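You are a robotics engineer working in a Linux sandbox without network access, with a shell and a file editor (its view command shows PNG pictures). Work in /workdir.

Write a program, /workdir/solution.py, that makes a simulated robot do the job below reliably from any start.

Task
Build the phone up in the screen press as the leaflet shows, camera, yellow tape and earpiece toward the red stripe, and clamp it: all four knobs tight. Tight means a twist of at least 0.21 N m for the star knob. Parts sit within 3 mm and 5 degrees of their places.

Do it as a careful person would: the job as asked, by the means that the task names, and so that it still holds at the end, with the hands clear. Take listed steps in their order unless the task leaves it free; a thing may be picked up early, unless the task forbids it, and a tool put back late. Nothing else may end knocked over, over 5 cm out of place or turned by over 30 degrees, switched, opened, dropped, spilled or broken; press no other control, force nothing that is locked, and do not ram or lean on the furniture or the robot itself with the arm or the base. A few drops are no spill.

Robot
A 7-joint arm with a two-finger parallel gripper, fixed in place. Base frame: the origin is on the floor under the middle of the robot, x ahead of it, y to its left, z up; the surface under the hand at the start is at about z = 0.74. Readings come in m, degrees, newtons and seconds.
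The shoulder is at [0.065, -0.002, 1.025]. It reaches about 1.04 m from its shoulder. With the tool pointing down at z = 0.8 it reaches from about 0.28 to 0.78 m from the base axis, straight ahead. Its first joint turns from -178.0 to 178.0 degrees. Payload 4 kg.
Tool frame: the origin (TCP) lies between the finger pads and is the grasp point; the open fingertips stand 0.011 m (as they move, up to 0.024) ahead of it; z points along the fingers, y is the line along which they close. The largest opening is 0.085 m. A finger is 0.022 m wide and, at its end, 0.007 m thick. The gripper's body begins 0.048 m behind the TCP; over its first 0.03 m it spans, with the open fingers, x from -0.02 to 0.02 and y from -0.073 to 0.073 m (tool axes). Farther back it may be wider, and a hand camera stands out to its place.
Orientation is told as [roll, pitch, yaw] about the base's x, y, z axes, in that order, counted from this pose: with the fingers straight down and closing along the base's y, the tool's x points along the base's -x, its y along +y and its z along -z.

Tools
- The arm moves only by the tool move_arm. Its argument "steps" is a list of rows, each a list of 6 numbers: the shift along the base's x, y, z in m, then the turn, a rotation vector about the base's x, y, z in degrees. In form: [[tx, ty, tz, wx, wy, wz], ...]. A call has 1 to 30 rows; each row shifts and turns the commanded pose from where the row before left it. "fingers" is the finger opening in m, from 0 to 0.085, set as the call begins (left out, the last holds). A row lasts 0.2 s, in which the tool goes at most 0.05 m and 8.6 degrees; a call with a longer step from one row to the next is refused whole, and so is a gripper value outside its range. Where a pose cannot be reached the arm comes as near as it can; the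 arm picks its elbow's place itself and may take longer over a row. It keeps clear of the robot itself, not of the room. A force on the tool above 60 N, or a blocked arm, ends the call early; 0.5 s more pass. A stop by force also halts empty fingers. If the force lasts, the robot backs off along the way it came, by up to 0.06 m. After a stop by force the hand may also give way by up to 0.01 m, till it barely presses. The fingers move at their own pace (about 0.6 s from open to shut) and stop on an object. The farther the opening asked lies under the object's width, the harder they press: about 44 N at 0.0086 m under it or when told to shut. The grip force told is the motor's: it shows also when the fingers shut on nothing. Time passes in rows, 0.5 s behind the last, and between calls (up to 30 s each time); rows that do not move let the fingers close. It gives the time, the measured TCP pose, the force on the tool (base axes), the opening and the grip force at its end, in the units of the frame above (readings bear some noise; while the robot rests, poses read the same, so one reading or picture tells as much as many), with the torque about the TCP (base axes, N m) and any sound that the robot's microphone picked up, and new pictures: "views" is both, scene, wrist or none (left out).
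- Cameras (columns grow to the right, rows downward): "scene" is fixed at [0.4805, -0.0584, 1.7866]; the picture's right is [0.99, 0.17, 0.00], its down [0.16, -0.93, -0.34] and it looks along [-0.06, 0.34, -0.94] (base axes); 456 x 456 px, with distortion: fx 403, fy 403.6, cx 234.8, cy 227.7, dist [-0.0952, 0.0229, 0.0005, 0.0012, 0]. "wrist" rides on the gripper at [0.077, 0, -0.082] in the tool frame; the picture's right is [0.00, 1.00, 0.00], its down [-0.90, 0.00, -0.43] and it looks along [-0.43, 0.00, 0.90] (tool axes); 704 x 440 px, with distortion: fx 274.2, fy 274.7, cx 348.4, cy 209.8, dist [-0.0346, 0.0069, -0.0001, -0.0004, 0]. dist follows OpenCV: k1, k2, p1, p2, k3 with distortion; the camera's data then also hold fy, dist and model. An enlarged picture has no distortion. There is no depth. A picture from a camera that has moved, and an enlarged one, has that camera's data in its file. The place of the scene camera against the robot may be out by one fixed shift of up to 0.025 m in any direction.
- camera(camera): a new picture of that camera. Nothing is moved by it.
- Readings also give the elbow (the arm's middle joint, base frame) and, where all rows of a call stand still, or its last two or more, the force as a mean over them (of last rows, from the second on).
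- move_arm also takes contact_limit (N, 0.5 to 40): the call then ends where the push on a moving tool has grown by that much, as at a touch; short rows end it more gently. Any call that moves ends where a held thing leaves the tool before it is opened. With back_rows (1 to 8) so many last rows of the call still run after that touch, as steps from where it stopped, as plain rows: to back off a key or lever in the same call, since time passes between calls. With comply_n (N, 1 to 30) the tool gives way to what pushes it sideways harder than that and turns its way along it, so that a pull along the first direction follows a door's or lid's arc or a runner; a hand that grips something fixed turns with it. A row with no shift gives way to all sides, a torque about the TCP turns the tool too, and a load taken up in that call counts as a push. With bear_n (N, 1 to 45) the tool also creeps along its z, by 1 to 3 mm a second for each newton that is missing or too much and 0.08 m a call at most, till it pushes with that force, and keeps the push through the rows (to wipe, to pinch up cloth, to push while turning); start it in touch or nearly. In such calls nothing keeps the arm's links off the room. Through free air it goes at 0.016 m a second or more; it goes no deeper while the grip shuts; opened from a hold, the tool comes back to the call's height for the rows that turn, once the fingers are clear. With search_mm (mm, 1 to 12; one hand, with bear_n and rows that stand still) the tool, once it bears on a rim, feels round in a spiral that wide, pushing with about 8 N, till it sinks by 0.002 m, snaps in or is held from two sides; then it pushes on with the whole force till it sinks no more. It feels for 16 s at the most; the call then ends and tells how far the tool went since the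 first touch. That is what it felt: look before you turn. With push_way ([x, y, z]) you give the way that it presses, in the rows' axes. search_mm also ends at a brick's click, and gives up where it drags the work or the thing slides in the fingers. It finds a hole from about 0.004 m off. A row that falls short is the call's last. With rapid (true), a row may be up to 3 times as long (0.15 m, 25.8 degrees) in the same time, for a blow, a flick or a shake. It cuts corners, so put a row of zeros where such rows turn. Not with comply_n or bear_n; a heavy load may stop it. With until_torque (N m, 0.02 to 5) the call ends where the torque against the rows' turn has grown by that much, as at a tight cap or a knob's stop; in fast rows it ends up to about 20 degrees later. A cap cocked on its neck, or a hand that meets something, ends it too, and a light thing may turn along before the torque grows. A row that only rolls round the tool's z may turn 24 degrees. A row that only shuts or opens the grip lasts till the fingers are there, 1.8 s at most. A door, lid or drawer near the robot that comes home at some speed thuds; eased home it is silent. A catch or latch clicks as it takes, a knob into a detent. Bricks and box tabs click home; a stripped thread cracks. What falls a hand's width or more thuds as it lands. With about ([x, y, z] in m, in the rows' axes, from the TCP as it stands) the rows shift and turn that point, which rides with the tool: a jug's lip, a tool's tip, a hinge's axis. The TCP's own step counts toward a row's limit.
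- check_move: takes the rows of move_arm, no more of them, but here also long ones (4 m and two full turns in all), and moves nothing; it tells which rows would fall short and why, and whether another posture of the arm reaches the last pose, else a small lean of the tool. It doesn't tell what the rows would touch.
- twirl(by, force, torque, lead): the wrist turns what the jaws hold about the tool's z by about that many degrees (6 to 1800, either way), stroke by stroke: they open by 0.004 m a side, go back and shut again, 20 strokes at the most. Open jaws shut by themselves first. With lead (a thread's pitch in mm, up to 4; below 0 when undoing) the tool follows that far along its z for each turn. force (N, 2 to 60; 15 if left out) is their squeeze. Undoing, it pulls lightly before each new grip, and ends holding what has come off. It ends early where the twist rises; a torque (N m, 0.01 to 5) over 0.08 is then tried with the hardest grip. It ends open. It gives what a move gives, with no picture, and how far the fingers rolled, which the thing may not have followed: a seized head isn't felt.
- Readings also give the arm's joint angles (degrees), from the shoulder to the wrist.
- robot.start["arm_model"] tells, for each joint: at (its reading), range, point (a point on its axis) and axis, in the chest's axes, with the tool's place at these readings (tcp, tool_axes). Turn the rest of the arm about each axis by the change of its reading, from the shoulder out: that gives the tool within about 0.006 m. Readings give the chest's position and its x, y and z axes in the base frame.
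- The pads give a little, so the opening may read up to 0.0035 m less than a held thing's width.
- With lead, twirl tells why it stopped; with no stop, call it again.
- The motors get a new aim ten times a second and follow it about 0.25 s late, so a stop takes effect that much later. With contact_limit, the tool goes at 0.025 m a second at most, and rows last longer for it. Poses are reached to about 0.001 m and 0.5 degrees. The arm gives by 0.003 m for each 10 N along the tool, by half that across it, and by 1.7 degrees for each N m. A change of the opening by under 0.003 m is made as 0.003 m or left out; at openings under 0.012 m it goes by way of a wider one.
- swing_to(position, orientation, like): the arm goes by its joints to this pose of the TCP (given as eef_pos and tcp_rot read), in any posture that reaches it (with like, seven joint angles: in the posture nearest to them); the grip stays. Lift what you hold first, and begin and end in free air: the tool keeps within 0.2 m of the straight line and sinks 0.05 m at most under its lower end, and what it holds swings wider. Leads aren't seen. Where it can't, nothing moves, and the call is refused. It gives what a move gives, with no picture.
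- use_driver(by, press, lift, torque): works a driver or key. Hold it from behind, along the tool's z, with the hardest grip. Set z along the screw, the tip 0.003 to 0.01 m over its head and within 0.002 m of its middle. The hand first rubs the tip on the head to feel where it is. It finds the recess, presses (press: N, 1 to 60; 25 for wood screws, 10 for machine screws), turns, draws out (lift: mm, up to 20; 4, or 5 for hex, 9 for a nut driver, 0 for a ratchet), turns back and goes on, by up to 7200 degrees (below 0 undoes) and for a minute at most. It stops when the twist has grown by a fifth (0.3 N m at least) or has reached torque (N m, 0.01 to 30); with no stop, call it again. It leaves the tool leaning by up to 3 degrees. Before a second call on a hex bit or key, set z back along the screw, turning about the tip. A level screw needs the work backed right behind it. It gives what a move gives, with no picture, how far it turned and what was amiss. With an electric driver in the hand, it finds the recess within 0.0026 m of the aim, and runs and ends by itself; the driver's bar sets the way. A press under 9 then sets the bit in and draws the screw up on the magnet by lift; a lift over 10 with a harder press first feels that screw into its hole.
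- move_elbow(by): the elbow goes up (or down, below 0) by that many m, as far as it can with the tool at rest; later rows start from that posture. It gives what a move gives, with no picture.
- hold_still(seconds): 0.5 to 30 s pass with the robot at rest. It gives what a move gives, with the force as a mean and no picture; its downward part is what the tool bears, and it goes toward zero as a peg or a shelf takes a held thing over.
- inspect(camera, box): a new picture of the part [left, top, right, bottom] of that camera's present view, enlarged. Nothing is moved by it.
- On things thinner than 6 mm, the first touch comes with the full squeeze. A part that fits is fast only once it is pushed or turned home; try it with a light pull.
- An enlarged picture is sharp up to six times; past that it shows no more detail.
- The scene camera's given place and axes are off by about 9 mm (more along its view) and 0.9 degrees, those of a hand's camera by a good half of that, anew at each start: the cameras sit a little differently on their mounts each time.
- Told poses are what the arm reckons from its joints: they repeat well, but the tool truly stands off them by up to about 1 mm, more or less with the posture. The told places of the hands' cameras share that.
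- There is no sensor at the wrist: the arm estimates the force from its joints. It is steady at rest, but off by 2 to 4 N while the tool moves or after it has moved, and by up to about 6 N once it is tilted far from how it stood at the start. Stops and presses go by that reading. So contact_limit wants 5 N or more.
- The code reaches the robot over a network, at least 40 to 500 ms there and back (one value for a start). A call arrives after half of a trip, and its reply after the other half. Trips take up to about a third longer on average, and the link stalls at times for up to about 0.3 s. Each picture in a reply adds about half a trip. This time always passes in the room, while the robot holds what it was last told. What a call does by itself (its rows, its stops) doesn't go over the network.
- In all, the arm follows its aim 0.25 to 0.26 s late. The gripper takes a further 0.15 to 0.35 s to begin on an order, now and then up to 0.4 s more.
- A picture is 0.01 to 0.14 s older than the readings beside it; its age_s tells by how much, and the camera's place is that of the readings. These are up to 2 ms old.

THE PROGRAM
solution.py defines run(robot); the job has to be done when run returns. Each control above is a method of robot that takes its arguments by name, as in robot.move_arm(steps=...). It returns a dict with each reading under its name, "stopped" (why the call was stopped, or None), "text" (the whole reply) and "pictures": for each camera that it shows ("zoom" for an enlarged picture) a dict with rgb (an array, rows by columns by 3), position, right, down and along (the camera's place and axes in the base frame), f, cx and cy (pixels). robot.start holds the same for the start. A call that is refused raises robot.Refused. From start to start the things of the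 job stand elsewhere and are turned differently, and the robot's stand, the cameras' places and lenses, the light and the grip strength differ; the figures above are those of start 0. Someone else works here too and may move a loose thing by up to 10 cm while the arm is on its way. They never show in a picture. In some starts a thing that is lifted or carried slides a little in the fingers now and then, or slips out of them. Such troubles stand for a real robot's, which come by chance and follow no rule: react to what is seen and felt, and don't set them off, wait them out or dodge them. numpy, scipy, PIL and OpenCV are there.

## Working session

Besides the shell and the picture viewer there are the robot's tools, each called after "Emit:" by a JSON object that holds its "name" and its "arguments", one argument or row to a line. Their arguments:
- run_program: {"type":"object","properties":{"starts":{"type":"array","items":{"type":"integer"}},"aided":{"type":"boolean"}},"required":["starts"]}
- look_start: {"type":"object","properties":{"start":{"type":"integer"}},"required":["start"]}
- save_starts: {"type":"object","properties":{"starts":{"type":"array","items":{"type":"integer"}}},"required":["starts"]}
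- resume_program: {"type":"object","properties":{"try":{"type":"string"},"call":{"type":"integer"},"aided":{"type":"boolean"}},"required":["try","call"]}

Start 0 reads:
t: 0.0
eef_pos: [0.2339, 0.3672, 1.0819]
tcp_rot: [-0.1, 0.0, 0.0]
wrist_force: [0.0, 0.0, 0.0]
wrist_torque: [0.0, 0.0, 0.0]
opening: 0.0853
gripper_force: 0.2
joint angles: [63.4, 13.2, -1.4, 84.7, 0.3, 82.2, 115.2]
elbow: [0.1079, 0.083, 1.4348]
chest position: [-0.0001, -0.0, 1.0248]
chest axes: [[1.0, -0.0002, 0.0], [0.0002, 1.0, 0.0], [0.0, 0.0, 1.0]]
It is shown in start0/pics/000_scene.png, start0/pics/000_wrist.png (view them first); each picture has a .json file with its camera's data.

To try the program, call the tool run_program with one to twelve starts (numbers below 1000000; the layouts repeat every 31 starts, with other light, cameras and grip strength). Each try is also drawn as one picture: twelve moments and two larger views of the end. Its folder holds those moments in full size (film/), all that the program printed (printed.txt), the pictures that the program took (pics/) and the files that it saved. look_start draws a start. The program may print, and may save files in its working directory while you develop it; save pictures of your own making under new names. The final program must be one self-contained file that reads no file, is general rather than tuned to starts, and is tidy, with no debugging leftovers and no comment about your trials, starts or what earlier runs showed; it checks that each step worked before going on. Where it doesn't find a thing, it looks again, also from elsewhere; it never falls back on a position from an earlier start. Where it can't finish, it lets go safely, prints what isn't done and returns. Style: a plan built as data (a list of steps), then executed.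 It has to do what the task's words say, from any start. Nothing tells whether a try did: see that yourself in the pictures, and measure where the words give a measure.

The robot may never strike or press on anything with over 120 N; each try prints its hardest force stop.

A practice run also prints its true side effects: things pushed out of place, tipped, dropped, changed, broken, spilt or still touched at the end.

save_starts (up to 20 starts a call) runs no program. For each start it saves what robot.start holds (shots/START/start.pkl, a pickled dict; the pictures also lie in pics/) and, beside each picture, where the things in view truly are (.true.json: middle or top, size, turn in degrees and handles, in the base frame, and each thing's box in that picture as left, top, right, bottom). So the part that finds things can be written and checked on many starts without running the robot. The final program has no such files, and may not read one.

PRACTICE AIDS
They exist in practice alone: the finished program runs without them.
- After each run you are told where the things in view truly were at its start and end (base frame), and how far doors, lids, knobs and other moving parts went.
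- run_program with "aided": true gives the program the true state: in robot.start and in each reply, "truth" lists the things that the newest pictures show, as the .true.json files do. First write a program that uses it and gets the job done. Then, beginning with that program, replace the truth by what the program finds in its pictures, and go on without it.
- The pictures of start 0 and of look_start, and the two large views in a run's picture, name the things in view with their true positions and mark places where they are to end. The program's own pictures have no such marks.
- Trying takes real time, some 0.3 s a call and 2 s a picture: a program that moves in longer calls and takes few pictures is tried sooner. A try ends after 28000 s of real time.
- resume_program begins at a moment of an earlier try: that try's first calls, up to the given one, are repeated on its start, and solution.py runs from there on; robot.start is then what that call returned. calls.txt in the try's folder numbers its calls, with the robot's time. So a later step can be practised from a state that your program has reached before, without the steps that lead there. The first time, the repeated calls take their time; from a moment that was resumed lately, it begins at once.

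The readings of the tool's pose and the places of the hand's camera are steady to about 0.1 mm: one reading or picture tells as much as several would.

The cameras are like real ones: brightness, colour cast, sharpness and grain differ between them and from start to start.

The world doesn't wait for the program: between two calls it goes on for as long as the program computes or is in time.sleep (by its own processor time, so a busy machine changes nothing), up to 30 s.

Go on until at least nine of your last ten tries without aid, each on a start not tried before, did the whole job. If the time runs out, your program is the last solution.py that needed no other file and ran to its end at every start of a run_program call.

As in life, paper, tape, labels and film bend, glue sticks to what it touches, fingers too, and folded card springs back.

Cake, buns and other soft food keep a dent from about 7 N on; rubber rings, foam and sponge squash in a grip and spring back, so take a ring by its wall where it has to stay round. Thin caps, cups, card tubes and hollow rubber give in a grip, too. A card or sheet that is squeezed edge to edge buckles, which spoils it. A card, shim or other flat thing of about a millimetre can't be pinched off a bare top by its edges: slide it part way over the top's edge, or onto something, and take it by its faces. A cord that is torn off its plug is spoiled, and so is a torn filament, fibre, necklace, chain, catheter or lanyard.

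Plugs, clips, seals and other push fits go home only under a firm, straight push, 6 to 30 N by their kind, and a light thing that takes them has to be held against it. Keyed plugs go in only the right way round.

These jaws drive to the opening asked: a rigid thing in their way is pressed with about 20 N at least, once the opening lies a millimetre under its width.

```bash
cd /workdir; ls -laR . | head -50; cat start0/pics/*.json; nproc; python3 -c "import cv2, scipy, numpy; print(cv2.__version__, scipy.__version__, numpy.__version__)"
```

```text
.:
total 16
drwxr-xr-x  4 agent agent 4096 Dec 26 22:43 .
drwxr-xr-x 22 root  root  4096 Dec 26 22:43 ..
drwxr-xr-x  2 agent agent 4096 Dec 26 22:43 pics
drwxr-xr-x  3 agent agent 4096 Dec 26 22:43 start0

./pics:
total 8
drwxr-xr-x 2 agent agent 4096 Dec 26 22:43 .
drwxr-xr-x 4 agent agent 4096 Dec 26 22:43 ..

./start0:
total 12
drwxr-xr-x 3 agent agent 4096 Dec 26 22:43 .
drwxr-xr-x 4 agent agent 4096 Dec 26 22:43 ..
drwxr-xr-x 2 agent agent 4096 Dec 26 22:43 pics

./start0/pics:
total 776
drwxr-xr-x 2 agent agent   4096 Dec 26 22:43 .
drwxr-xr-x 3 agent agent   4096 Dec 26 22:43 ..
-rw-r--r-- 1 agent agent    274 Jan  1  1970 000_scene.json
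-rw-r--r-- 1 agent agent 368124 Jan  1  1970 000_scene.png
-rw-r--r-- 1 agent agent    273 Jan  1  1970 000_wrist.json
-rw-r--r-- 1 agent agent 406873 Jan  1  1970 000_wrist.png
{"position": [0.4805, -0.0584, 1.7866], "right": [0.986, 0.1667, 0.0], "down": [0.1568, -0.9274, -0.3397], "along": [-0.0566, 0.335, -0.9405], "f": 403.0, "cx": 234.8, "cy": 227.7, "fy": 403.6, "dist": [-0.0952, 0.0229, 0.0005, 0.0012, 0], "model": "radial", "age_s": 0.025}{"position": [0.1575, 0.3667, 1.164], "right": [0.0006, 1.0, -0.0011], "down": [0.9027, -0.0, 0.4303], "along": [0.4303, -0.0012, -0.9027], "f": 274.2, "cx": 348.4, "cy": 209.8, "fy": 274.7, "dist": [-0.0346, 0.0069, -0.0001, -0.0004, 0], "model": "radial", "age_s": 0.043}2
4.12.0 1.16.1 2.3.5
```

View /workdir/start0/pics/000_scene.png

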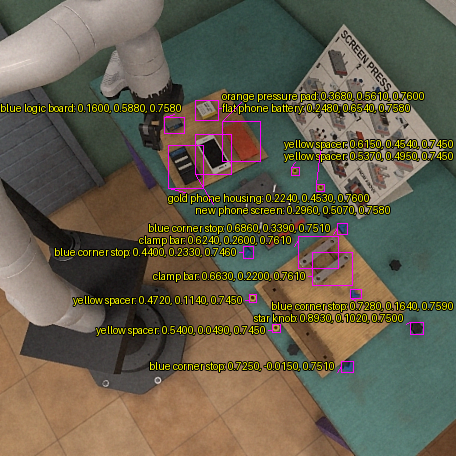

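View /workdir/start0/pics/000_wrist.png

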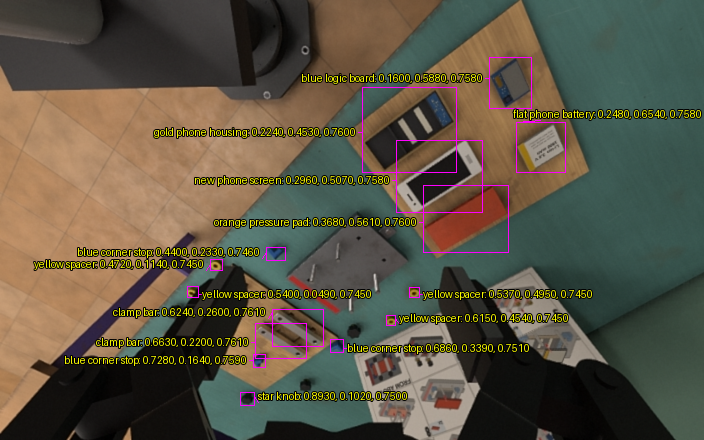

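Emit:
{"name": "save_starts", "arguments": {
  "starts": [0,1,2,3,4,5,6,7,8,9,10,11,12,13,14,15,16,17,18,19]
}}

```text
shots/0: start.pkl, pics/000_scene.true.json, pics/000_wrist.true.json
shots/1: start.pkl, pics/000_scene.true.json, pics/000_wrist.true.json
shots/2: start.pkl, pics/000_scene.true.json, pics/000_wrist.true.json
shots/3: start.pkl, pics/000_scene.true.json, pics/000_wrist.true.json
shots/4: start.pkl, pics/000_scene.true.json, pics/000_wrist.true.json
shots/5: start.pkl, pics/000_scene.true.json, pics/000_wrist.true.json
shots/6: start.pkl, pics/000_scene.true.json, pics/000_wrist.true.json
shots/7: start.pkl, pics/000_scene.true.json, pics/000_wrist.true.json
shots/8: start.pkl, pics/000_scene.true.json, pics/000_wrist.true.json
shots/9: start.pkl, pics/000_scene.true.json, pics/000_wrist.true.json
shots/10: start.pkl, pics/000_scene.true.json, pics/000_wrist.true.json
shots/11: start.pkl, pics/000_scene.true.json, pics/000_wrist.true.json
shots/12: start.pkl, pics/000_scene.true.json, pics/000_wrist.true.json
shots/13: start.pkl, pics/000_scene.true.json, pics/000_wrist.true.json
shots/14: start.pkl, pics/000_scene.true.json, pics/000_wrist.true.json
shots/15: start.pkl, pics/000_scene.true.json, pics/000_wrist.true.json
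shots/16: start.pkl, pics/000_scene.true.json, pics/000_wrist.true.json
shots/17: start.pkl, pics/000_scene.true.json, pics/000_wrist.true.json
shots/18: start.pkl, pics/000_scene.true.json, pics/000_wrist.true.json
shots/19: start.pkl, pics/000_scene.true.json, pics/000_wrist.true.json
```

```bash
cd /workdir; ls shots shots/0 shots/0/pics; cat shots/0/pics/*.true.json; python3 -c "
import pickle
d=pickle.load(open('shots/0/start.pkl','rb'))
for k,v in d.items():
    if k=='pictures':
        for kk,vv in v.items(): print(kk,{a:(b if a!='rgb' else b.shape) for a,b in vv.items()})
    else: print(k,v)
"
```

```text
shots:
0
1
10
11
12
13
14
15
16
17
18
19
2
3
4
5
6
7
8
9

shots/0:
pics
start.pkl

shots/0/pics:
000_scene.json
000_scene.png
000_scene.true.json
000_wrist.json
000_wrist.png
000_wrist.true.json
{"time_s": 0.0, "things": [{"name": "gold phone housing", "centre": [0.224, 0.453, 0.76], "size": [0.124, 0.058, 0.008], "yaw": -53.0, "tilt": 0, "foot_top_z": [0.756, 0.764], "box": [168, 145, 203, 188]}, {"name": "blue logic board", "centre": [0.16, 0.588, 0.758], "size": [0.037, 0.05, 0.004], "yaw": -53.0, "tilt": 0, "foot_top_z": [0.756, 0.76], "box": [164, 117, 184, 133]}, {"name": "flat phone battery", "centre": [0.248, 0.654, 0.758], "size": [0.057, 0.05, 0.005], "yaw": -53.0, "tilt": 0, "foot_top_z": [0.756, 0.761], "box": [195, 100, 218, 120]}, {"name": "new phone screen", "centre": [0.296, 0.507, 0.758], "size": [0.124, 0.058, 0.003], "yaw": -53.0, "tilt": 0, "foot_top_z": [0.756, 0.759], "box": [195, 134, 231, 174]}, {"name": "orange pressure pad", "centre": [0.368, 0.561, 0.76], "size": [0.124, 0.058, 0.009], "yaw": -53.0, "tilt": 0, "foot_top_z": [0.756, 0.765], "box": [222, 121, 260, 161]}, {"name": "blue corner stop", "centre": [0.686, 0.339, 0.751], "size":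 [0.021, 0.021, 0.023], "yaw": 125.0, "tilt": 0, "foot_top_z": [0.74, 0.763], "box": [337, 223, 347, 234]}, {"name": "blue corner stop", "centre": [0.725, -0.015, 0.751], "size": [0.021, 0.021, 0.023], "yaw": -98.0, "tilt": 0, "foot_top_z": [0.74, 0.763], "box": [341, 361, 353, 372]}, {"name": "blue corner stop", "centre": [0.44, 0.233, 0.746], "size": [0.021, 0.021, 0.023], "yaw": -54.0, "tilt": 43, "foot_top_z": [0.728, 0.765], "box": [243, 246, 253, 258]}, {"name": "blue corner stop", "centre": [0.728, 0.164, 0.759], "size": [0.021, 0.021, 0.023], "yaw": -168.0, "tilt": 0, "foot_top_z": [0.748, 0.771], "box": [350, 289, 361, 298]}, {"name": "clamp bar", "centre": [0.624, 0.26, 0.761], "size": [0.02, 0.12, 0.01], "yaw": -45.0, "tilt": 0, "foot_top_z": [0.756, 0.766], "box": [298, 236, 338, 268]}, {"name": "clamp bar", "centre": [0.663, 0.22, 0.761], "size": [0.02, 0.12, 0.01], "yaw": -45.0, "tilt": 0, "foot_top_z": [0.756, 0.766], "box": [312, 252, 352, 285]}, {"name": "yellow spacer", "centre": [0.537, 0.495, 0.745], "size": [0.019, 0.018, 0.01], "yaw": -157.0, "tilt": 0, "foot_top_z": [0.74, 0.75], "box": [291, 167, 299, 175]}, {"name": "yellow spacer", "centre": [0.615, 0.454, 0.745], "size": [0.019, 0.018, 0.01], "yaw": -51.0, "tilt": 0, "foot_top_z": [0.74, 0.75], "box": [316, 184, 324, 191]}, {"name": "yellow spacer", "centre": [0.54, 0.049, 0.745], "size": [0.019, 0.018, 0.01], "yaw": 53.0, "tilt": 0, "foot_top_z": [0.74, 0.75], "box": [272, 324, 280, 332]}, {"name": "yellow spacer", "centre": [0.472, 0.114, 0.745], "size": [0.019, 0.018, 0.01], "yaw": 92.0, "tilt": 0, "foot_top_z": [0.74, 0.75], "box": [249, 294, 256, 302]}, {"name": "star knob", "centre": [0.893, 0.102, 0.75], "size": [0.029, 0.029, 0.02], "yaw": -105.0, "tilt": 0, "foot_top_z": [0.74, 0.76],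 "box": [410, 322, 423, 334]}]}{"time_s": 0.0, "things": [{"name": "gold phone housing", "centre": [0.224, 0.453, 0.76], "size": [0.124, 0.058, 0.008], "yaw": -53.0, "tilt": 0, "foot_top_z": [0.756, 0.764], "box": [362, 87, 456, 172]}, {"name": "blue logic board", "centre": [0.16, 0.588, 0.758], "size": [0.037, 0.05, 0.004], "yaw": -53.0, "tilt": 0, "foot_top_z": [0.756, 0.76], "box": [489, 57, 531, 108]}, {"name": "flat phone battery", "centre": [0.248, 0.654, 0.758], "size": [0.057, 0.05, 0.005], "yaw": -53.0, "tilt": 0, "foot_top_z": [0.756, 0.761], "box": [516, 122, 565, 172]}, {"name": "new phone screen", "centre": [0.296, 0.507, 0.758], "size": [0.124, 0.058, 0.003], "yaw": -53.0, "tilt": 0, "foot_top_z": [0.756, 0.759], "box": [396, 140, 482, 212]}, {"name": "orange pressure pad", "centre": [0.368, 0.561, 0.76], "size": [0.124, 0.058, 0.009], "yaw": -53.0, "tilt": 0, "foot_top_z": [0.756, 0.765], "box": [423, 185, 508, 252]}, {"name": "blue corner stop", "centre": [0.686, 0.339, 0.751], "size": [0.021, 0.021, 0.023], "yaw": 125.0, "tilt": 0, "foot_top_z": [0.74, 0.763], "box": [330, 339, 343, 352]}, {"name": "blue corner stop", "centre": [0.725, -0.015, 0.751], "size": [0.021, 0.021, 0.023], "yaw": -98.0, "tilt": 0, "foot_top_z": [0.74, 0.763]}, {"name": "blue corner stop", "centre": [0.44, 0.233, 0.746], "size": [0.021, 0.021, 0.023], "yaw": -54.0, "tilt": 43, "foot_top_z": [0.728, 0.765], "box": [266, 247, 285, 260]}, {"name": "blue corner stop", "centre": [0.728, 0.164, 0.759], "size": [0.021, 0.021, 0.023], "yaw": -168.0, "tilt": 0, "foot_top_z": [0.748, 0.771], "box": [253, 354, 265, 367]}, {"name": "clamp bar", "centre": [0.624, 0.26, 0.761], "size": [0.02, 0.12, 0.01], "yaw": -45.0, "tilt": 0, "foot_top_z": [0.756, 0.766], "box": [272, 309, 323, 346]}, {"name":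 "clamp bar", "centre": [0.663, 0.22, 0.761], "size": [0.02, 0.12, 0.01], "yaw": -45.0, "tilt": 0, "foot_top_z": [0.756, 0.766], "box": [255, 323, 306, 358]}, {"name": "yellow spacer", "centre": [0.537, 0.495, 0.745], "size": [0.019, 0.018, 0.01], "yaw": -157.0, "tilt": 0, "foot_top_z": [0.74, 0.75], "box": [409, 287, 419, 297]}, {"name": "yellow spacer", "centre": [0.615, 0.454, 0.745], "size": [0.019, 0.018, 0.01], "yaw": -51.0, "tilt": 0, "foot_top_z": [0.74, 0.75], "box": [386, 315, 395, 325]}, {"name": "yellow spacer", "centre": [0.54, 0.049, 0.745], "size": [0.019, 0.018, 0.01], "yaw": 53.0, "tilt": 0, "foot_top_z": [0.74, 0.75], "box": [187, 286, 198, 297]}, {"name": "yellow spacer", "centre": [0.472, 0.114, 0.745], "size": [0.019, 0.018, 0.01], "yaw": 92.0, "tilt": 0, "foot_top_z": [0.74, 0.75], "box": [210, 259, 222, 270]}, {"name": "star knob", "centre": [0.893, 0.102, 0.75], "size": [0.029, 0.029, 0.02], "yaw": -105.0, "tilt": 0, "foot_top_z": [0.74, 0.76], "box": [240, 392, 254, 405]}]}stopped None
text t: 0.0
eef_pos: [0.2339, 0.3672, 1.0819]
tcp_rot: [-0.1, 0.0, 0.0]
wrist_force: [0.0, 0.0, 0.0]
wrist_torque: [0.0, 0.0, 0.0]
opening: 0.0853
gripper_force: 0.2
joint angles: [63.4, 13.2, -1.4, 84.7, 0.3, 82.2, 115.2]
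elbow: [0.1079, 0.083, 1.4348]
chest position: [-0.0001, -0.0, 1.0248]
chest axes: [[1.0, -0.0002, 0.0], [0.0002, 1.0, 0.0], [0.0, 0.0, 1.0]]
t 0.0
eef_pos [0.2339, 0.3672, 1.0819]
tcp_rot [-0.1, 0.0, 0.0]
wrist_force [0.0, 0.0, 0.0]
wrist_torque [0.0, 0.0, 0.0]
opening 0.0853
gripper_force 0.2
joint angles [63.4, 13.2, -1.4, 84.7, 0.3, 82.2, 115.2]
elbow [0.1079, 0.083, 1.4348]
chest position [-0.0001, -0.0, 1.0248]
chest axes [[1.0, -0.0002, 0.0], [0.0002, 1.0, 0.0], [0.0, 0.0, 1.0]]
scene {'position': array([ 0.4805, -0.0584,  1.7866]), 'right': array([0.986 , 0.1667, 0.    ]), 'down': array([ 0.1568, -0.9274, -0.3397]), 'along': array([-0.0566,  0.335 , -0.9405]), 'f': 403.0, 'cx': 234.8, 'cy': 227.7, 'fy': 403.6, 'dist': array([-0.0952,  0.0229,  0.0005,  0.0012,  0.    ]), 'model': 'radial', 'age_s': 0.025, 'rgb': (456, 456, 3)}
wrist {'position': array([0.1575, 0.3667, 1.164 ]), 'right': array([ 6.0e-04,  1.0e+00, -1.1e-03]), 'down': array([ 0.9027, -0.    ,  0.4303]), 'along': array([ 0.4303, -0.0012, -0.9027]), 'f': 274.2, 'cx': 348.4, 'cy': 209.8, 'fy': 274.7, 'dist': array([-0.0346,  0.0069, -0.0001, -0.0004,  0.    ]), 'model': 'radial', 'age_s': 0.043, 'rgb': (440, 704, 3)}
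arm_model {'at': [63.36, 13.16, -1.43, 84.74, 0.32, 82.18, 115.21], 'range': [[-175.0, 175.0], [-126.0, 126.0], [-175.0, 175.0], [2.0, 145.0], [-175.0, 175.0], [-117.0, 117.0], [-175.0, 175.0]], 'point': [[0.06, 0.0, -0.1284], [0.0648, -0.0024, 0.0], [0.092, 0.0375, 0.2049], [0.1077, 0.083, 0.4098], [0.1898, 0.2726, 0.3812], [0.2343, 0.3676, 0.3666], [0.234, 0.3675, 0.1992]], 'axis': [[0.0, 0.0, 1.0], [-0.8939, 0.4484, 0.0], [-0.102, -0.2034, -0.9738], [-0.9045, 0.4264, 0.0057], [-0.4217, -0.8963, 0.1373], [-0.9048, 0.4258, 0.0002], [0.0008, 0.0011, 1.0]], 'slides': [False, False, False, False, False, False, False], 'tcp': [0.2339, 0.3673, 0.0571], 'tool_axes': [[-1.0, -0.0001, 0.0008], [-0.0001, 1.0, -0.0011], [-0.0008, -0.0011, -1.0]]}
```

```bash
cd /workdir; mkdir -p dev; python3 -c "
import cv2,numpy as np
for name,rng in (('a',range(0,6)),('b',range(6,12)),('c',range(12,18))):
    ims=[cv2.imread(f'shots/{i}/pics/000_scene.png') for i in rng]
    cv2.imwrite(f'dev/scenes_{name}.png',np.vstack([np.hstack(ims[:3]),np.hstack(ims[3:])]))
ims=[cv2.imread(f'shots/{i}/pics/000_wrist.png') for i in range(6)]
cv2.imwrite(f'dev/wr_a.png',np.vstack([np.hstack(ims[0:2]),np.hstack(ims[2:4]),np.hstack(ims[4:6])]))
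"
```

```text
(no output)
```

View /workdir/dev/scenes_a.png

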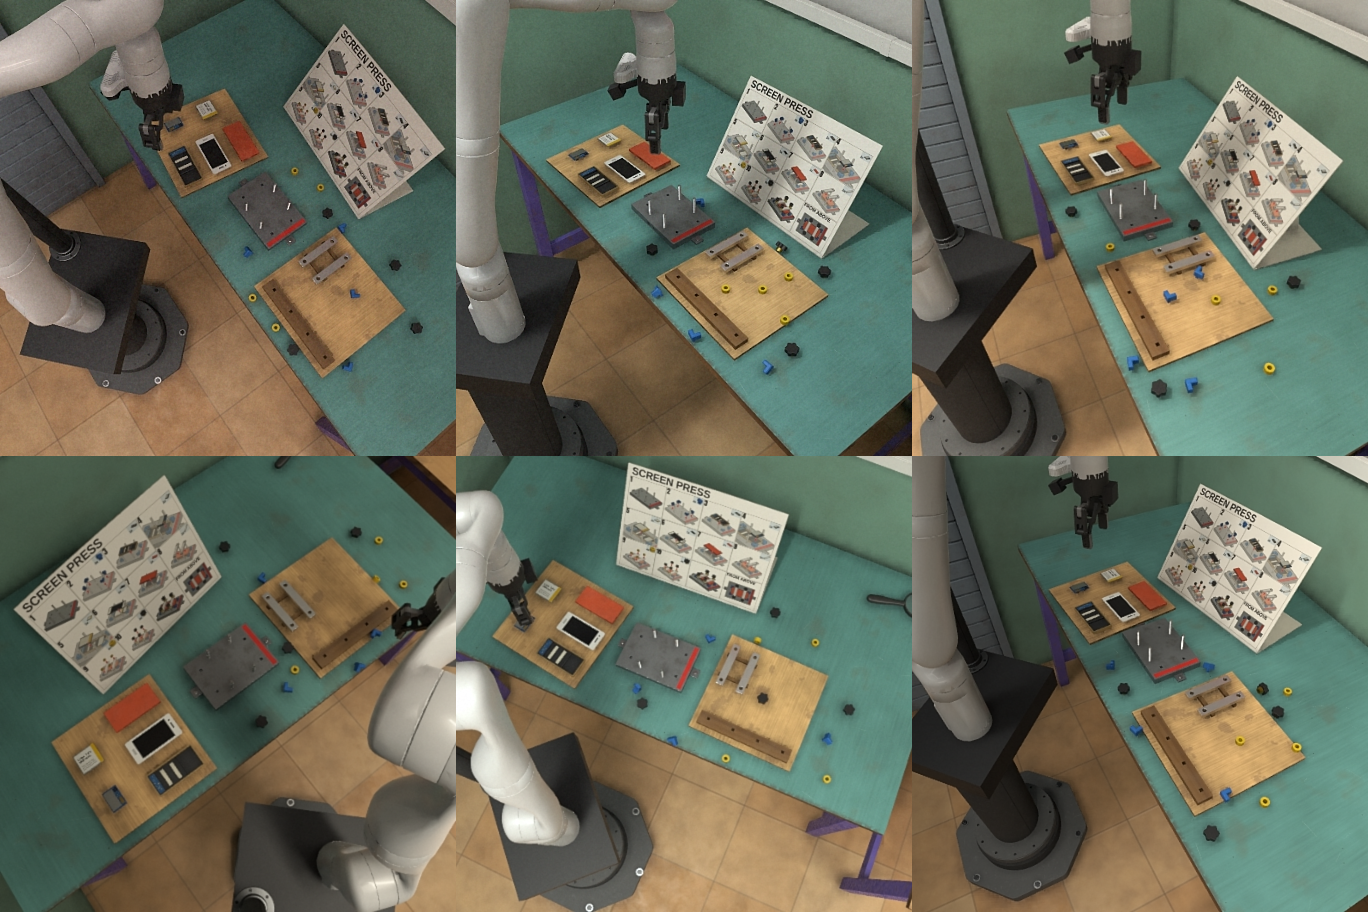

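View /workdir/dev/wr_a.png

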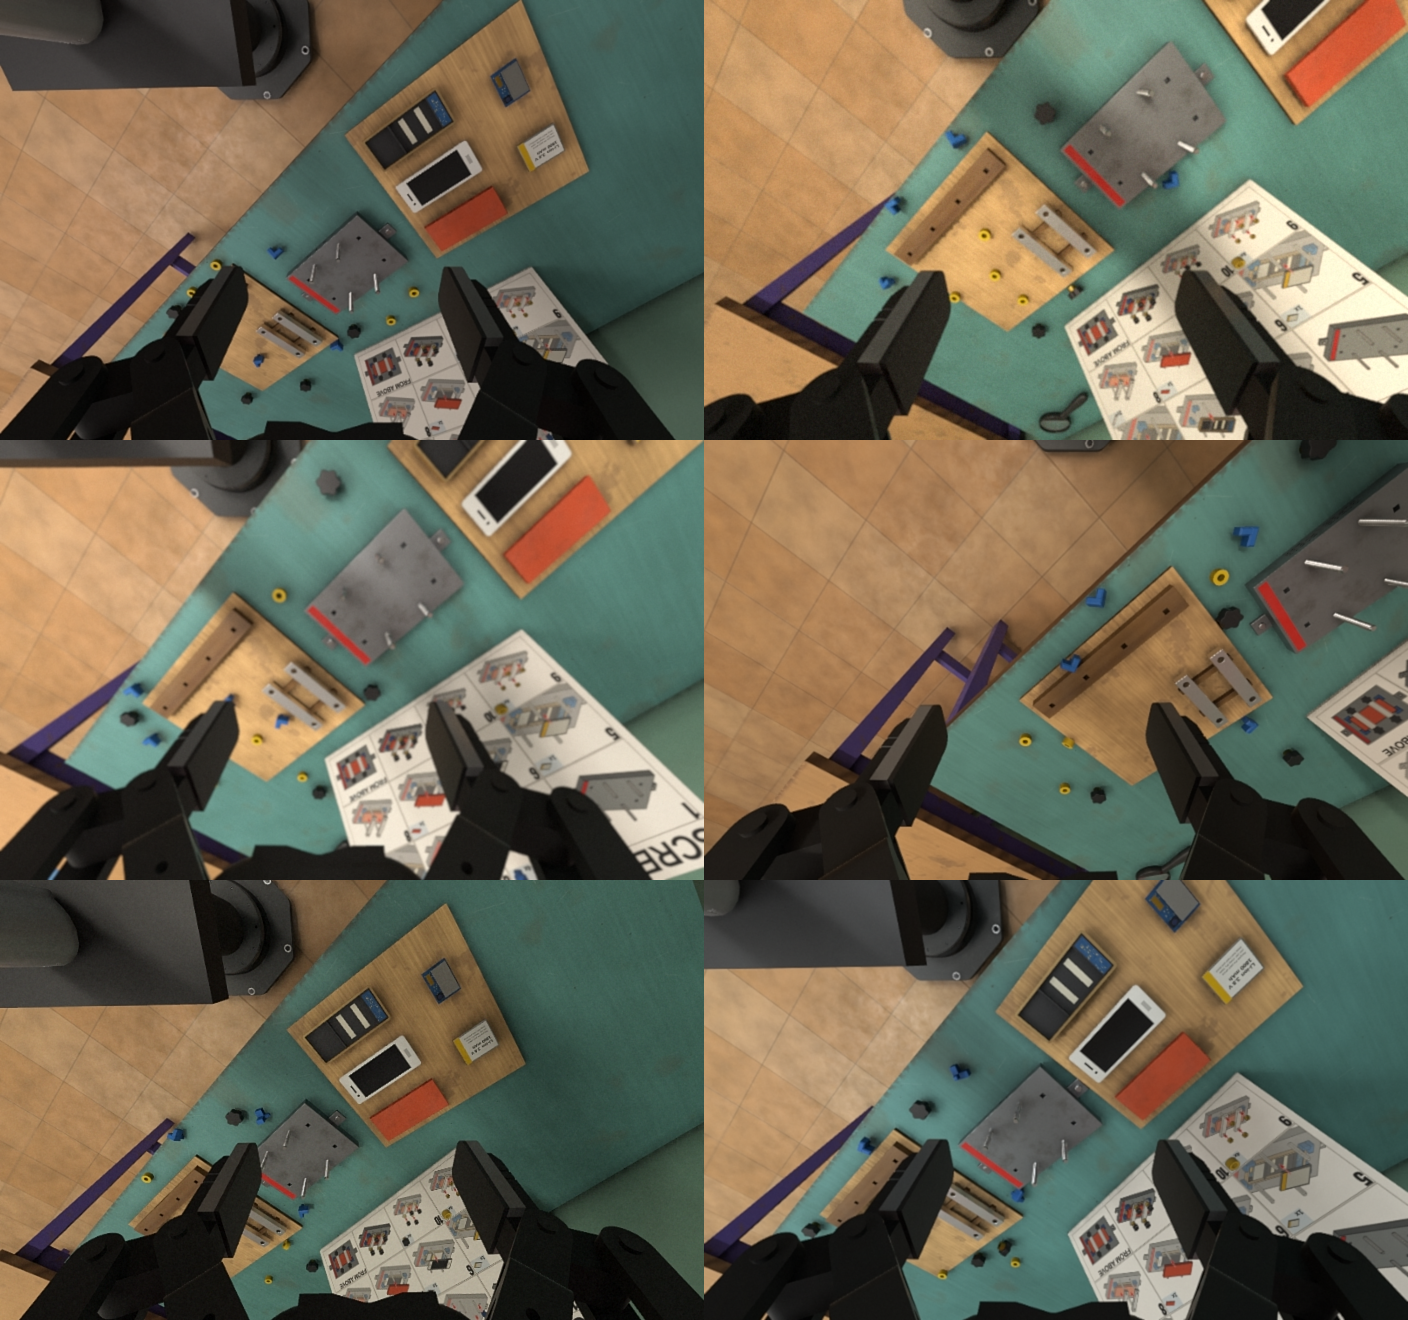

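Emit:
{"name": "look_start", "arguments": {
  "start": 1
}}

```text
t: 0.0
eef_pos: [0.3674, 0.2766, 1.0736]
tcp_rot: [0.0, 0.0, -0.1]
wrist_force: [0.0, 0.0, 0.0]
wrist_torque: [0.0, 0.0, 0.0]
opening: 0.085
gripper_force: 0.1
joint angles: [35.0, 14.6, -9.0, 84.7, 2.2, 80.9, 135.9]
elbow: [0.1491, 0.0561, 1.4321]
chest position: [-0.0001, -0.0001, 1.0248]
chest axes: [[1.0, -0.0002, 0.0], [0.0002, 1.0, 0.0], [0.0, 0.0, 1.0]]
pictures: runs/002_start1/pics/000_scene.png, runs/002_start1/pics/000_wrist.png
```

```bash
cd /workdir; cat > dev/base.py <<'EOF'
import numpy as np, cv2, pickle
from scipy.spatial.transform import Rotation as Rot
R0=np.diag([-1.,1,-1])
def rmat(rpy): return Rot.from_euler('xyz',rpy,degrees=True).as_matrix()@R0
class Arm:
    def __init__(s,robot):
        s.r=robot; s.last=robot.start; s.p=np.array(robot.start['eef_pos']); s.R=rmat(robot.start['tcp_rot'])
    def go(s,p,R=None,step=0.045,**kw):
        p=np.array(p,float); R=s.R if R is None else R
        d=p-s.p; w=Rot.from_matrix(R@s.R.T).as_rotvec(degrees=True)
        n=int(max(1,np.ceil(np.linalg.norm(d)/step),np.ceil(np.linalg.norm(w)/8.3)))
        rows=[list(d/n)+list(w/n)]*n
        while rows:
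            k=dict(kw) if len(rows)<=30 else {a:b for a,b in kw.items() if a!='views'}
            s.last=s.r.move_arm(steps=rows[:30],**k); rows=rows[30:]
        s.p=p; s.R=R
        print('go',np.round(p,4),s.last['eef_pos'],s.last['tcp_rot'],s.last['joint angles'],s.last['stopped'])
        return s.last
    def look(s,target,dist,yaw,pitch=25.5,**kw):
        R=Rot.from_euler('z',yaw,degrees=True).as_matrix()@Rot.from_euler('y',pitch,degrees=True).as_matrix()@R0
        al=R@np.array([-0.43,0,0.9027]); cam=np.array(target)-al*dist
        return s.go(cam-R@np.array([0.077,0,-0.082]),R,**kw)
EOF
python3 - <<'EOF'
import pickle,numpy as np,cv2
d=pickle.load(open('/workdir/shots/0/start.pkl','rb'))
def ray(p,u,v):
    K=np.array([[p['f'],0,p['cx']],[0,p['fy'],p['cy']],[0,0,1]])
    x,y=cv2.undistortPoints(np.array([[[u,v]]],float),K,p['dist'])[0,0]
    return p['right']*x+p['down']*y+p['along']
def hit(p,u,v,z):
    r=ray(p,u,v); return p['position']+r*(z-p['position'][2])/r[2]
s=d['pictures']['scene']
for n,u,v,z in [('press',266,210,.76),('leaf bl',283,110,.74),('leaf br',360,218,.74),('leaf tl',345,25,.98),('leaf tr',444,148,.98),('rail a',272,289,.76),('rail b',326,360,.76),('knob',327,213,.76),('knob',395,265,.76),('knob',292,350,.76)]:
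    print(n,hit(s,u,v,z))
EOF
cat dev/base.py > solution.py; cat >> solution.py <<'EOF'
def run(robot):
    a=Arm(robot)
    r=a.look([0.715,0.52,0.86],0.42,39,pitch=-15,views='both')
    for b in ([150,0,350,130],[300,0,500,130],[150,100,350,230],[300,100,500,230],[150,200,350,330],[300,200,500,330]):
        pass
    print(r['text'])
    print(robot.inspect(camera='scene',box=[280,20,450,220])['text'])
EOF
```

```text
press [0.49479826 0.37262057 0.76      ]
leaf bl [0.50062134 0.72383405 0.74      ]
leaf br [0.75937248 0.4015931  0.74      ]
leaf tl [0.62794777 0.85141217 0.98      ]
leaf tr [0.88539504 0.50840711 0.98      ]
rail a [0.54101911 0.15805749 0.76      ]
rail b [0.69649128 0.00492333 0.76      ]
knob [0.66214678 0.39210259 0.76      ]
knob [0.85598797 0.27451527 0.76      ]
knob [0.61082903 0.0154062  0.76      ]
```

Emit:
{"name": "run_program", "arguments": {
  "starts": [0],
  "aided": true
}}

```text
start 0: the program ran to its end; ended at 4 s after 2 calls; force stops 0; side effects: none; picture: runs/003_start0/film.png
truly, at the start (base frame, m): gold phone housing middle [0.224, 0.453, 0.76], turned -53.0 degrees; blue logic board middle [0.16, 0.588, 0.758], turned -53.0 degrees; flat phone battery middle [0.248, 0.654, 0.758], turned -53.0 degrees; new phone screen middle [0.296, 0.507, 0.758], turned -53.0 degrees; orange pressure pad middle [0.368, 0.561, 0.76], turned -53.0 degrees; blue corner stop middle [0.686, 0.339, 0.751], turned 125.0 degrees; blue corner stop middle [0.725, -0.015, 0.751], turned -98.0 degrees; blue corner stop middle [0.44, 0.233, 0.746], turned -54.0 degrees; blue corner stop middle [0.728, 0.164, 0.759], turned -168.0 degrees; clamp bar middle [0.624, 0.26, 0.761], turned -45.0 degrees; clamp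 bar middle [0.663, 0.22, 0.761], turned -45.0 degrees; yellow spacer middle [0.537, 0.495, 0.745], turned -157.0 degrees; yellow spacer middle [0.615, 0.454, 0.745], turned -51.0 degrees; yellow spacer middle [0.54, 0.049, 0.745], turned 53.0 degrees; yellow spacer middle [0.472, 0.114, 0.745], turned 92.0 degrees; star knob middle [0.893, 0.102, 0.75], turned -105.0 degrees
truly, at the end (base frame, m): gold phone housing middle [0.224, 0.453, 0.76], turned -53.0 degrees; blue logic board middle [0.16, 0.588, 0.758], turned -53.0 degrees; flat phone battery middle [0.248, 0.654, 0.758], turned -53.0 degrees; new phone screen middle [0.296, 0.507, 0.758], turned -53.0 degrees; orange pressure pad middle [0.368, 0.561, 0.76], turned -53.0 degrees; blue corner stop middle [0.686, 0.339, 0.751], turned 125.0 degrees; blue corner stop middle [0.725, -0.015, 0.751], turned -98.0 degrees; blue corner stop middle [0.44, 0.233, 0.746], turned -54.0 degrees; blue corner stop middle [0.728, 0.164, 0.759], turned -168.0 degrees; clamp bar middle [0.624, 0.26, 0.761], turned -45.0 degrees; clamp bar middle [0.663, 0.22, 0.761], turned -45.0 degrees; yellow spacer middle [0.537, 0.495, 0.745], turned -157.0 degrees; yellow spacer middle [0.615, 0.454, 0.745], turned -51.0 degrees; yellow spacer middle [0.54, 0.049, 0.745], turned 53.0 degrees; yellow spacer middle [0.472, 0.114, 0.745], turned 92.0 degrees; star knob middle [0.893, 0.102, 0.75], turned -105.0 degrees
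go [0.5775 0.4086 1.1202] [0.5771, 0.4089, 1.1207] [-0.1, -15.1, 39.1] [32.1, 41.9, -20.1, 35.1, 15.0, 89.5, 175.4] None
t: 3.2
eef_pos: [0.5771, 0.4089, 1.1207]
tcp_rot: [-0.1, -15.1, 39.1]
wrist_force: [-0.2, -0.6, 1.7]
wrist_torque: [-0.12, -0.19, -0.01]
opening: 0.0853
gripper_force: 0.0
joint angles: [32.1, 41.9, -20.1, 35.1, 15.0, 89.5, 175.4]
elbow: [0.2999, 0.1431, 1.3402]
joints allow a turn about the tool's z of: [360.0, 0.0]
chest position: [-0.0001, -0.0, 1.0248]
chest axes: [[1.0, 0.0, 0.0], [0.0, 1.0, 0.0], [0.0, 0.0, 1.0]]
2.17 times; it has an f, cx and cy of its own
```

```bash
cd /workdir; ls -R runs/003_start0; cat runs/003_start0/calls.txt
```

```text
runs/003_start0:
calls.txt
film
film.png
pics
printed.txt
solution.py

runs/003_start0/film:
00_0s.png
01_0s.png
02_0s.png
03_3s.png
04_3s.png
05_3s.png
06_3s.png
07_3s.png
08_3s.png
09_4s.png
10_4s.png
11_4s.png

runs/003_start0/pics:
000_scene.json
000_scene.png
000_wrist.json
000_wrist.png
001_scene.json
001_scene.png
001_wrist.json
001_wrist.png
002_zoom.json
002_zoom.png
1 3.2 s move_arm
2 3.4 s inspect
```

View /workdir/runs/003_start0/film.png

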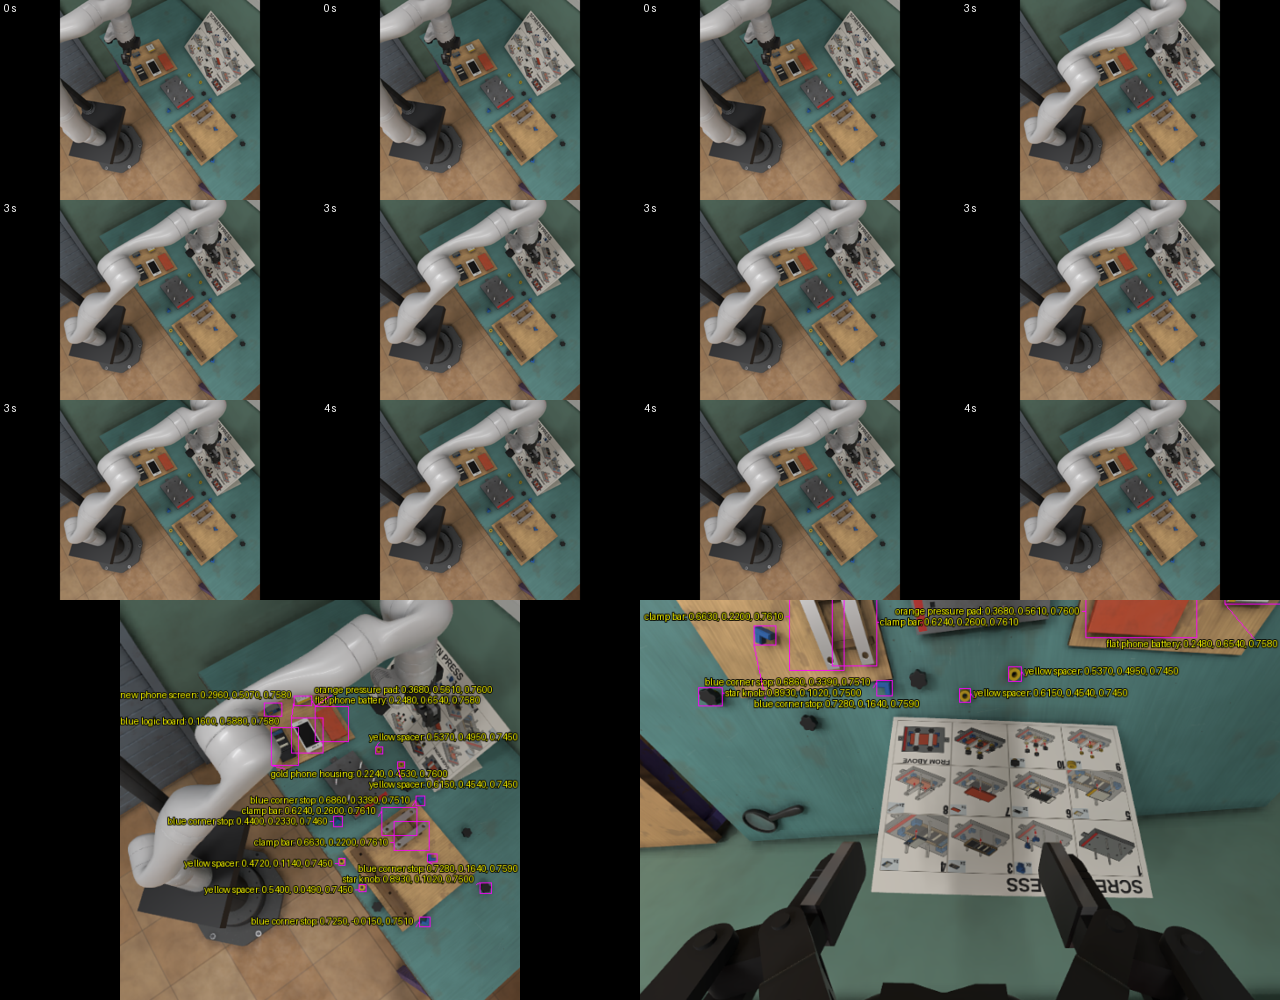

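```bash
cd /workdir; cat dev/base.py > solution.py; cat >> solution.py <<'EOF'
def run(robot):
    a=Arm(robot)
    r=a.look([0.70,0.62,0.84],0.33,32,pitch=-20,views='wrist')
    p=r['pictures']['wrist']
    for j,(t,b) in enumerate([(60,160),(130,230),(200,300)]):
        for l in (160,260,360,460):
            pass
    print(r['text'])
EOF
```

```text
(no output)
```

Emit:
{"name": "run_program", "arguments": {
  "starts": [0]
}}

```text
start 0: the program ran to its end; ended at 3 s after 1 calls; force stops 0; side effects: none; picture: runs/004_start0/film.png
truly, at the start (base frame, m): gold phone housing middle [0.224, 0.453, 0.76], turned -53.0 degrees; blue logic board middle [0.16, 0.588, 0.758], turned -53.0 degrees; flat phone battery middle [0.248, 0.654, 0.758], turned -53.0 degrees; new phone screen middle [0.296, 0.507, 0.758], turned -53.0 degrees; orange pressure pad middle [0.368, 0.561, 0.76], turned -53.0 degrees; blue corner stop middle [0.686, 0.339, 0.751], turned 125.0 degrees; blue corner stop middle [0.725, -0.015, 0.751], turned -98.0 degrees; blue corner stop middle [0.44, 0.233, 0.746], turned -54.0 degrees; blue corner stop middle [0.728, 0.164, 0.759], turned -168.0 degrees; clamp bar middle [0.624, 0.26, 0.761], turned -45.0 degrees; clamp bar middle [0.663, 0.22, 0.761], turned -45.0 degrees; yellow spacer middle [0.537, 0.495, 0.745], turned -157.0 degrees; yellow spacer middle [0.615, 0.454, 0.745], turned -51.0 degrees; yellow spacer middle [0.54, 0.049, 0.745], turned 53.0 degrees; yellow spacer middle [0.472, 0.114, 0.745], turned 92.0 degrees; star knob middle [0.893, 0.102, 0.75], turned -105.0 degrees
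truly, at the end (base frame, m): gold phone housing middle [0.224, 0.453, 0.76], turned -53.0 degrees; flat phone battery middle [0.248, 0.654, 0.758], turned -53.0 degrees; new phone screen middle [0.296, 0.507, 0.758], turned -53.0 degrees; orange pressure pad middle [0.368, 0.561, 0.76], turned -53.0 degrees; blue corner stop middle [0.686, 0.339, 0.751], turned 125.0 degrees; blue corner stop middle [0.725, -0.015, 0.751], turned -98.0 degrees; blue corner stop middle [0.44, 0.233, 0.746], turned -54.0 degrees; blue corner stop middle [0.728, 0.164, 0.759], turned -168.0 degrees; clamp bar middle [0.624, 0.26, 0.761], turned -45.0 degrees; clamp bar middle [0.663, 0.22, 0.761], turned -45.0 degrees; yellow spacer middle [0.537, 0.495, 0.745], turned -157.0 degrees; yellow spacer middle [0.615, 0.454, 0.745], turned -51.0 degrees; yellow spacer middle [0.54, 0.049, 0.745], turned 53.0 degrees; yellow spacer middle [0.472, 0.114, 0.745], turned 92.0 degrees; star knob middle [0.893, 0.102, 0.75], turned -105.0 degrees; star knob middle [0.832, 0.258, 0.75], turned 61.0 degrees
go [0.5857 0.5486 1.0207] [0.5857, 0.5486, 1.0205] [-0.1, -20.0, 32.0] [47.6, 55.9, -4.0, 25.1, 9.4, 80.1, 162.6] None
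t: 3.0
eef_pos: [0.5857, 0.5486, 1.0205]
tcp_rot: [-0.1, -20.0, 32.0]
wrist_force: [0.7, -2.2, 2.1]
wrist_torque: [0.12, -0.02, 0.03]
opening: 0.0853
gripper_force: 0.0
joint angles: [47.6, 55.9, -4.0, 25.1, 9.4, 80.1, 162.6]
elbow: [0.2989, 0.2531, 1.2612]
joints allow a turn about the tool's z of: [350.0, -10.0]
chest position: [-0.0001, -0.0, 1.0248]
chest axes: [[1.0, 0.0, 0.0], [0.0, 1.0, 0.0], [0.0, 0.0, 1.0]]
```

View /workdir/runs/004_start0/pics/001_wrist.png

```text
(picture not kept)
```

```bash
cd /workdir; cat dev/base.py > solution.py; cat >> solution.py <<'EOF'
def proj(p,X):
    d=np.array(X)-p['position']; x,y,z=d@p['right'],d@p['down'],d@p['along']
    x/=z;y/=z;r2=x*x+y*y;k=1+p['dist'][0]*r2+p['dist'][1]*r2*r2
    return p['cx']+p['f']*x*k,p['cy']+p['fy']*y*k
def run(robot):
    a=Arm(robot)
    r=a.look([0.70,0.62,0.84],0.33,32,pitch=-20,views='wrist')
    cells=[[430,60,545,145],[340,70,440,155],[245,80,345,160],[160,85,255,170],[435,135,560,230],[340,145,450,238],[240,150,350,243],[145,160,250,248]]
    for b in cells: robot.inspect(camera='wrist',box=b)
    r=a.look([0.75,0.655,0.90],0.30,32,pitch=-25,views='wrist')
    for b in ([120,90,260,260],[230,90,370,260],[340,90,480,260],[450,90,600,260]): robot.inspect(camera='wrist',box=b)
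EOF
```

```text
(no output)
```

Emit:
{"name": "run_program", "arguments": {
  "starts": [0],
  "aided": true
}}

```text
start 0: the program ran to its end; ended at 6 s after 14 calls; force stops 0; side effects: none; picture: runs/005_start0/film.png
truly, at the start (base frame, m): gold phone housing middle [0.224, 0.453, 0.76], turned -53.0 degrees; blue logic board middle [0.16, 0.588, 0.758], turned -53.0 degrees; flat phone battery middle [0.248, 0.654, 0.758], turned -53.0 degrees; new phone screen middle [0.296, 0.507, 0.758], turned -53.0 degrees; orange pressure pad middle [0.368, 0.561, 0.76], turned -53.0 degrees; blue corner stop middle [0.686, 0.339, 0.751], turned 125.0 degrees; blue corner stop middle [0.725, -0.015, 0.751], turned -98.0 degrees; blue corner stop middle [0.44, 0.233, 0.746], turned -54.0 degrees; blue corner stop middle [0.728, 0.164, 0.759], turned -168.0 degrees; clamp bar middle [0.624, 0.26, 0.761], turned -45.0 degrees; clamp bar middle [0.663, 0.22, 0.761], turned -45.0 degrees; yellow spacer middle [0.537, 0.495, 0.745], turned -157.0 degrees; yellow spacer middle [0.615, 0.454, 0.745], turned -51.0 degrees; yellow spacer middle [0.54, 0.049, 0.745], turned 53.0 degrees; yellow spacer middle [0.472, 0.114, 0.745], turned 92.0 degrees; star knob middle [0.893, 0.102, 0.75], turned -105.0 degrees
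truly, at the end (base frame, m): gold phone housing middle [0.224, 0.453, 0.76], turned -53.0 degrees; flat phone battery middle [0.248, 0.654, 0.758], turned -53.0 degrees; new phone screen middle [0.296, 0.507, 0.758], turned -53.0 degrees; orange pressure pad middle [0.368, 0.561, 0.76], turned -53.0 degrees; blue corner stop middle [0.686, 0.339, 0.751], turned 125.0 degrees; blue corner stop middle [0.725, -0.015, 0.751], turned -98.0 degrees; blue corner stop middle [0.44, 0.233, 0.746], turned -54.0 degrees; blue corner stop middle [0.728, 0.164, 0.759], turned -168.0 degrees; clamp bar middle [0.624, 0.26, 0.761], turned -45.0 degrees; clamp bar middle [0.663, 0.22, 0.761], turned -45.0 degrees; yellow spacer middle [0.537, 0.495, 0.745], turned -157.0 degrees; yellow spacer middle [0.615, 0.454, 0.745], turned -51.0 degrees; yellow spacer middle [0.54, 0.049, 0.745], turned 53.0 degrees; yellow spacer middle [0.472, 0.114, 0.745], turned 92.0 degrees; star knob middle [0.893, 0.102, 0.75], turned -105.0 degrees; star knob middle [0.832, 0.258, 0.75], turned 61.0 degrees
go [0.5857 0.5486 1.0207] [0.5857, 0.5486, 1.0205] [-0.1, -20.0, 32.0] [47.6, 55.9, -4.0, 25.1, 9.4, 80.1, 162.6] None
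go [0.6424 0.5877 1.0491] [0.6088, 0.5642, 1.0324] [0.3, -22.2, 31.8] [48.0, 65.9, -3.4, 1.3, 9.2, 91.3, 165.1] None
```

```bash
cd /workdir; ls runs/005_start0/pics; python3 -c "
import cv2,numpy as np,glob
fs=sorted(glob.glob('runs/005_start0/pics/*zoom.png'))
ims=[cv2.imread(f)[::-1,::-1] for f in fs]
print([i.shape for i in ims])
ims=[cv2.resize(i,(700,int(700*i.shape[0]/i.shape[1]))) for i in ims]
def pad(i,h): return np.vstack([i,np.zeros((h-i.shape[0],700,3),np.uint8)])
def grid(l):
    h=max(i.shape[0] for i in l); l=[pad(i,h) for i in l]
    return np.vstack([np.hstack(l[:2]),np.hstack(l[2:])])
cv2.imwrite('dev/leaf3.png',grid(ims[0:4]));cv2.imwrite('dev/leaf2.png',grid(ims[4:8]));cv2.imwrite('dev/leaf1.png',grid(ims[8:12][::-1]))
"
```

```text
000_scene.json
000_scene.png
000_wrist.json
000_wrist.png
001_wrist.json
001_wrist.png
002_zoom.json
002_zoom.png
003_zoom.json
003_zoom.png
004_zoom.json
004_zoom.png
005_zoom.json
005_zoom.png
006_zoom.json
006_zoom.png
007_zoom.json
007_zoom.png
008_zoom.json
008_zoom.png
009_zoom.json
009_zoom.png
010_wrist.json
010_wrist.png
012_zoom.json
012_zoom.png
013_zoom.json
013_zoom.png
014_zoom.json
014_zoom.png
015_zoom.json
015_zoom.png
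[(442, 704, 3), (442, 704, 3), (442, 704, 3), (442, 704, 3), (442, 704, 3), (442, 704, 3), (442, 704, 3), (442, 704, 3), (442, 704, 3), (442, 704, 3), (442, 704, 3), (442, 704, 3)]
```

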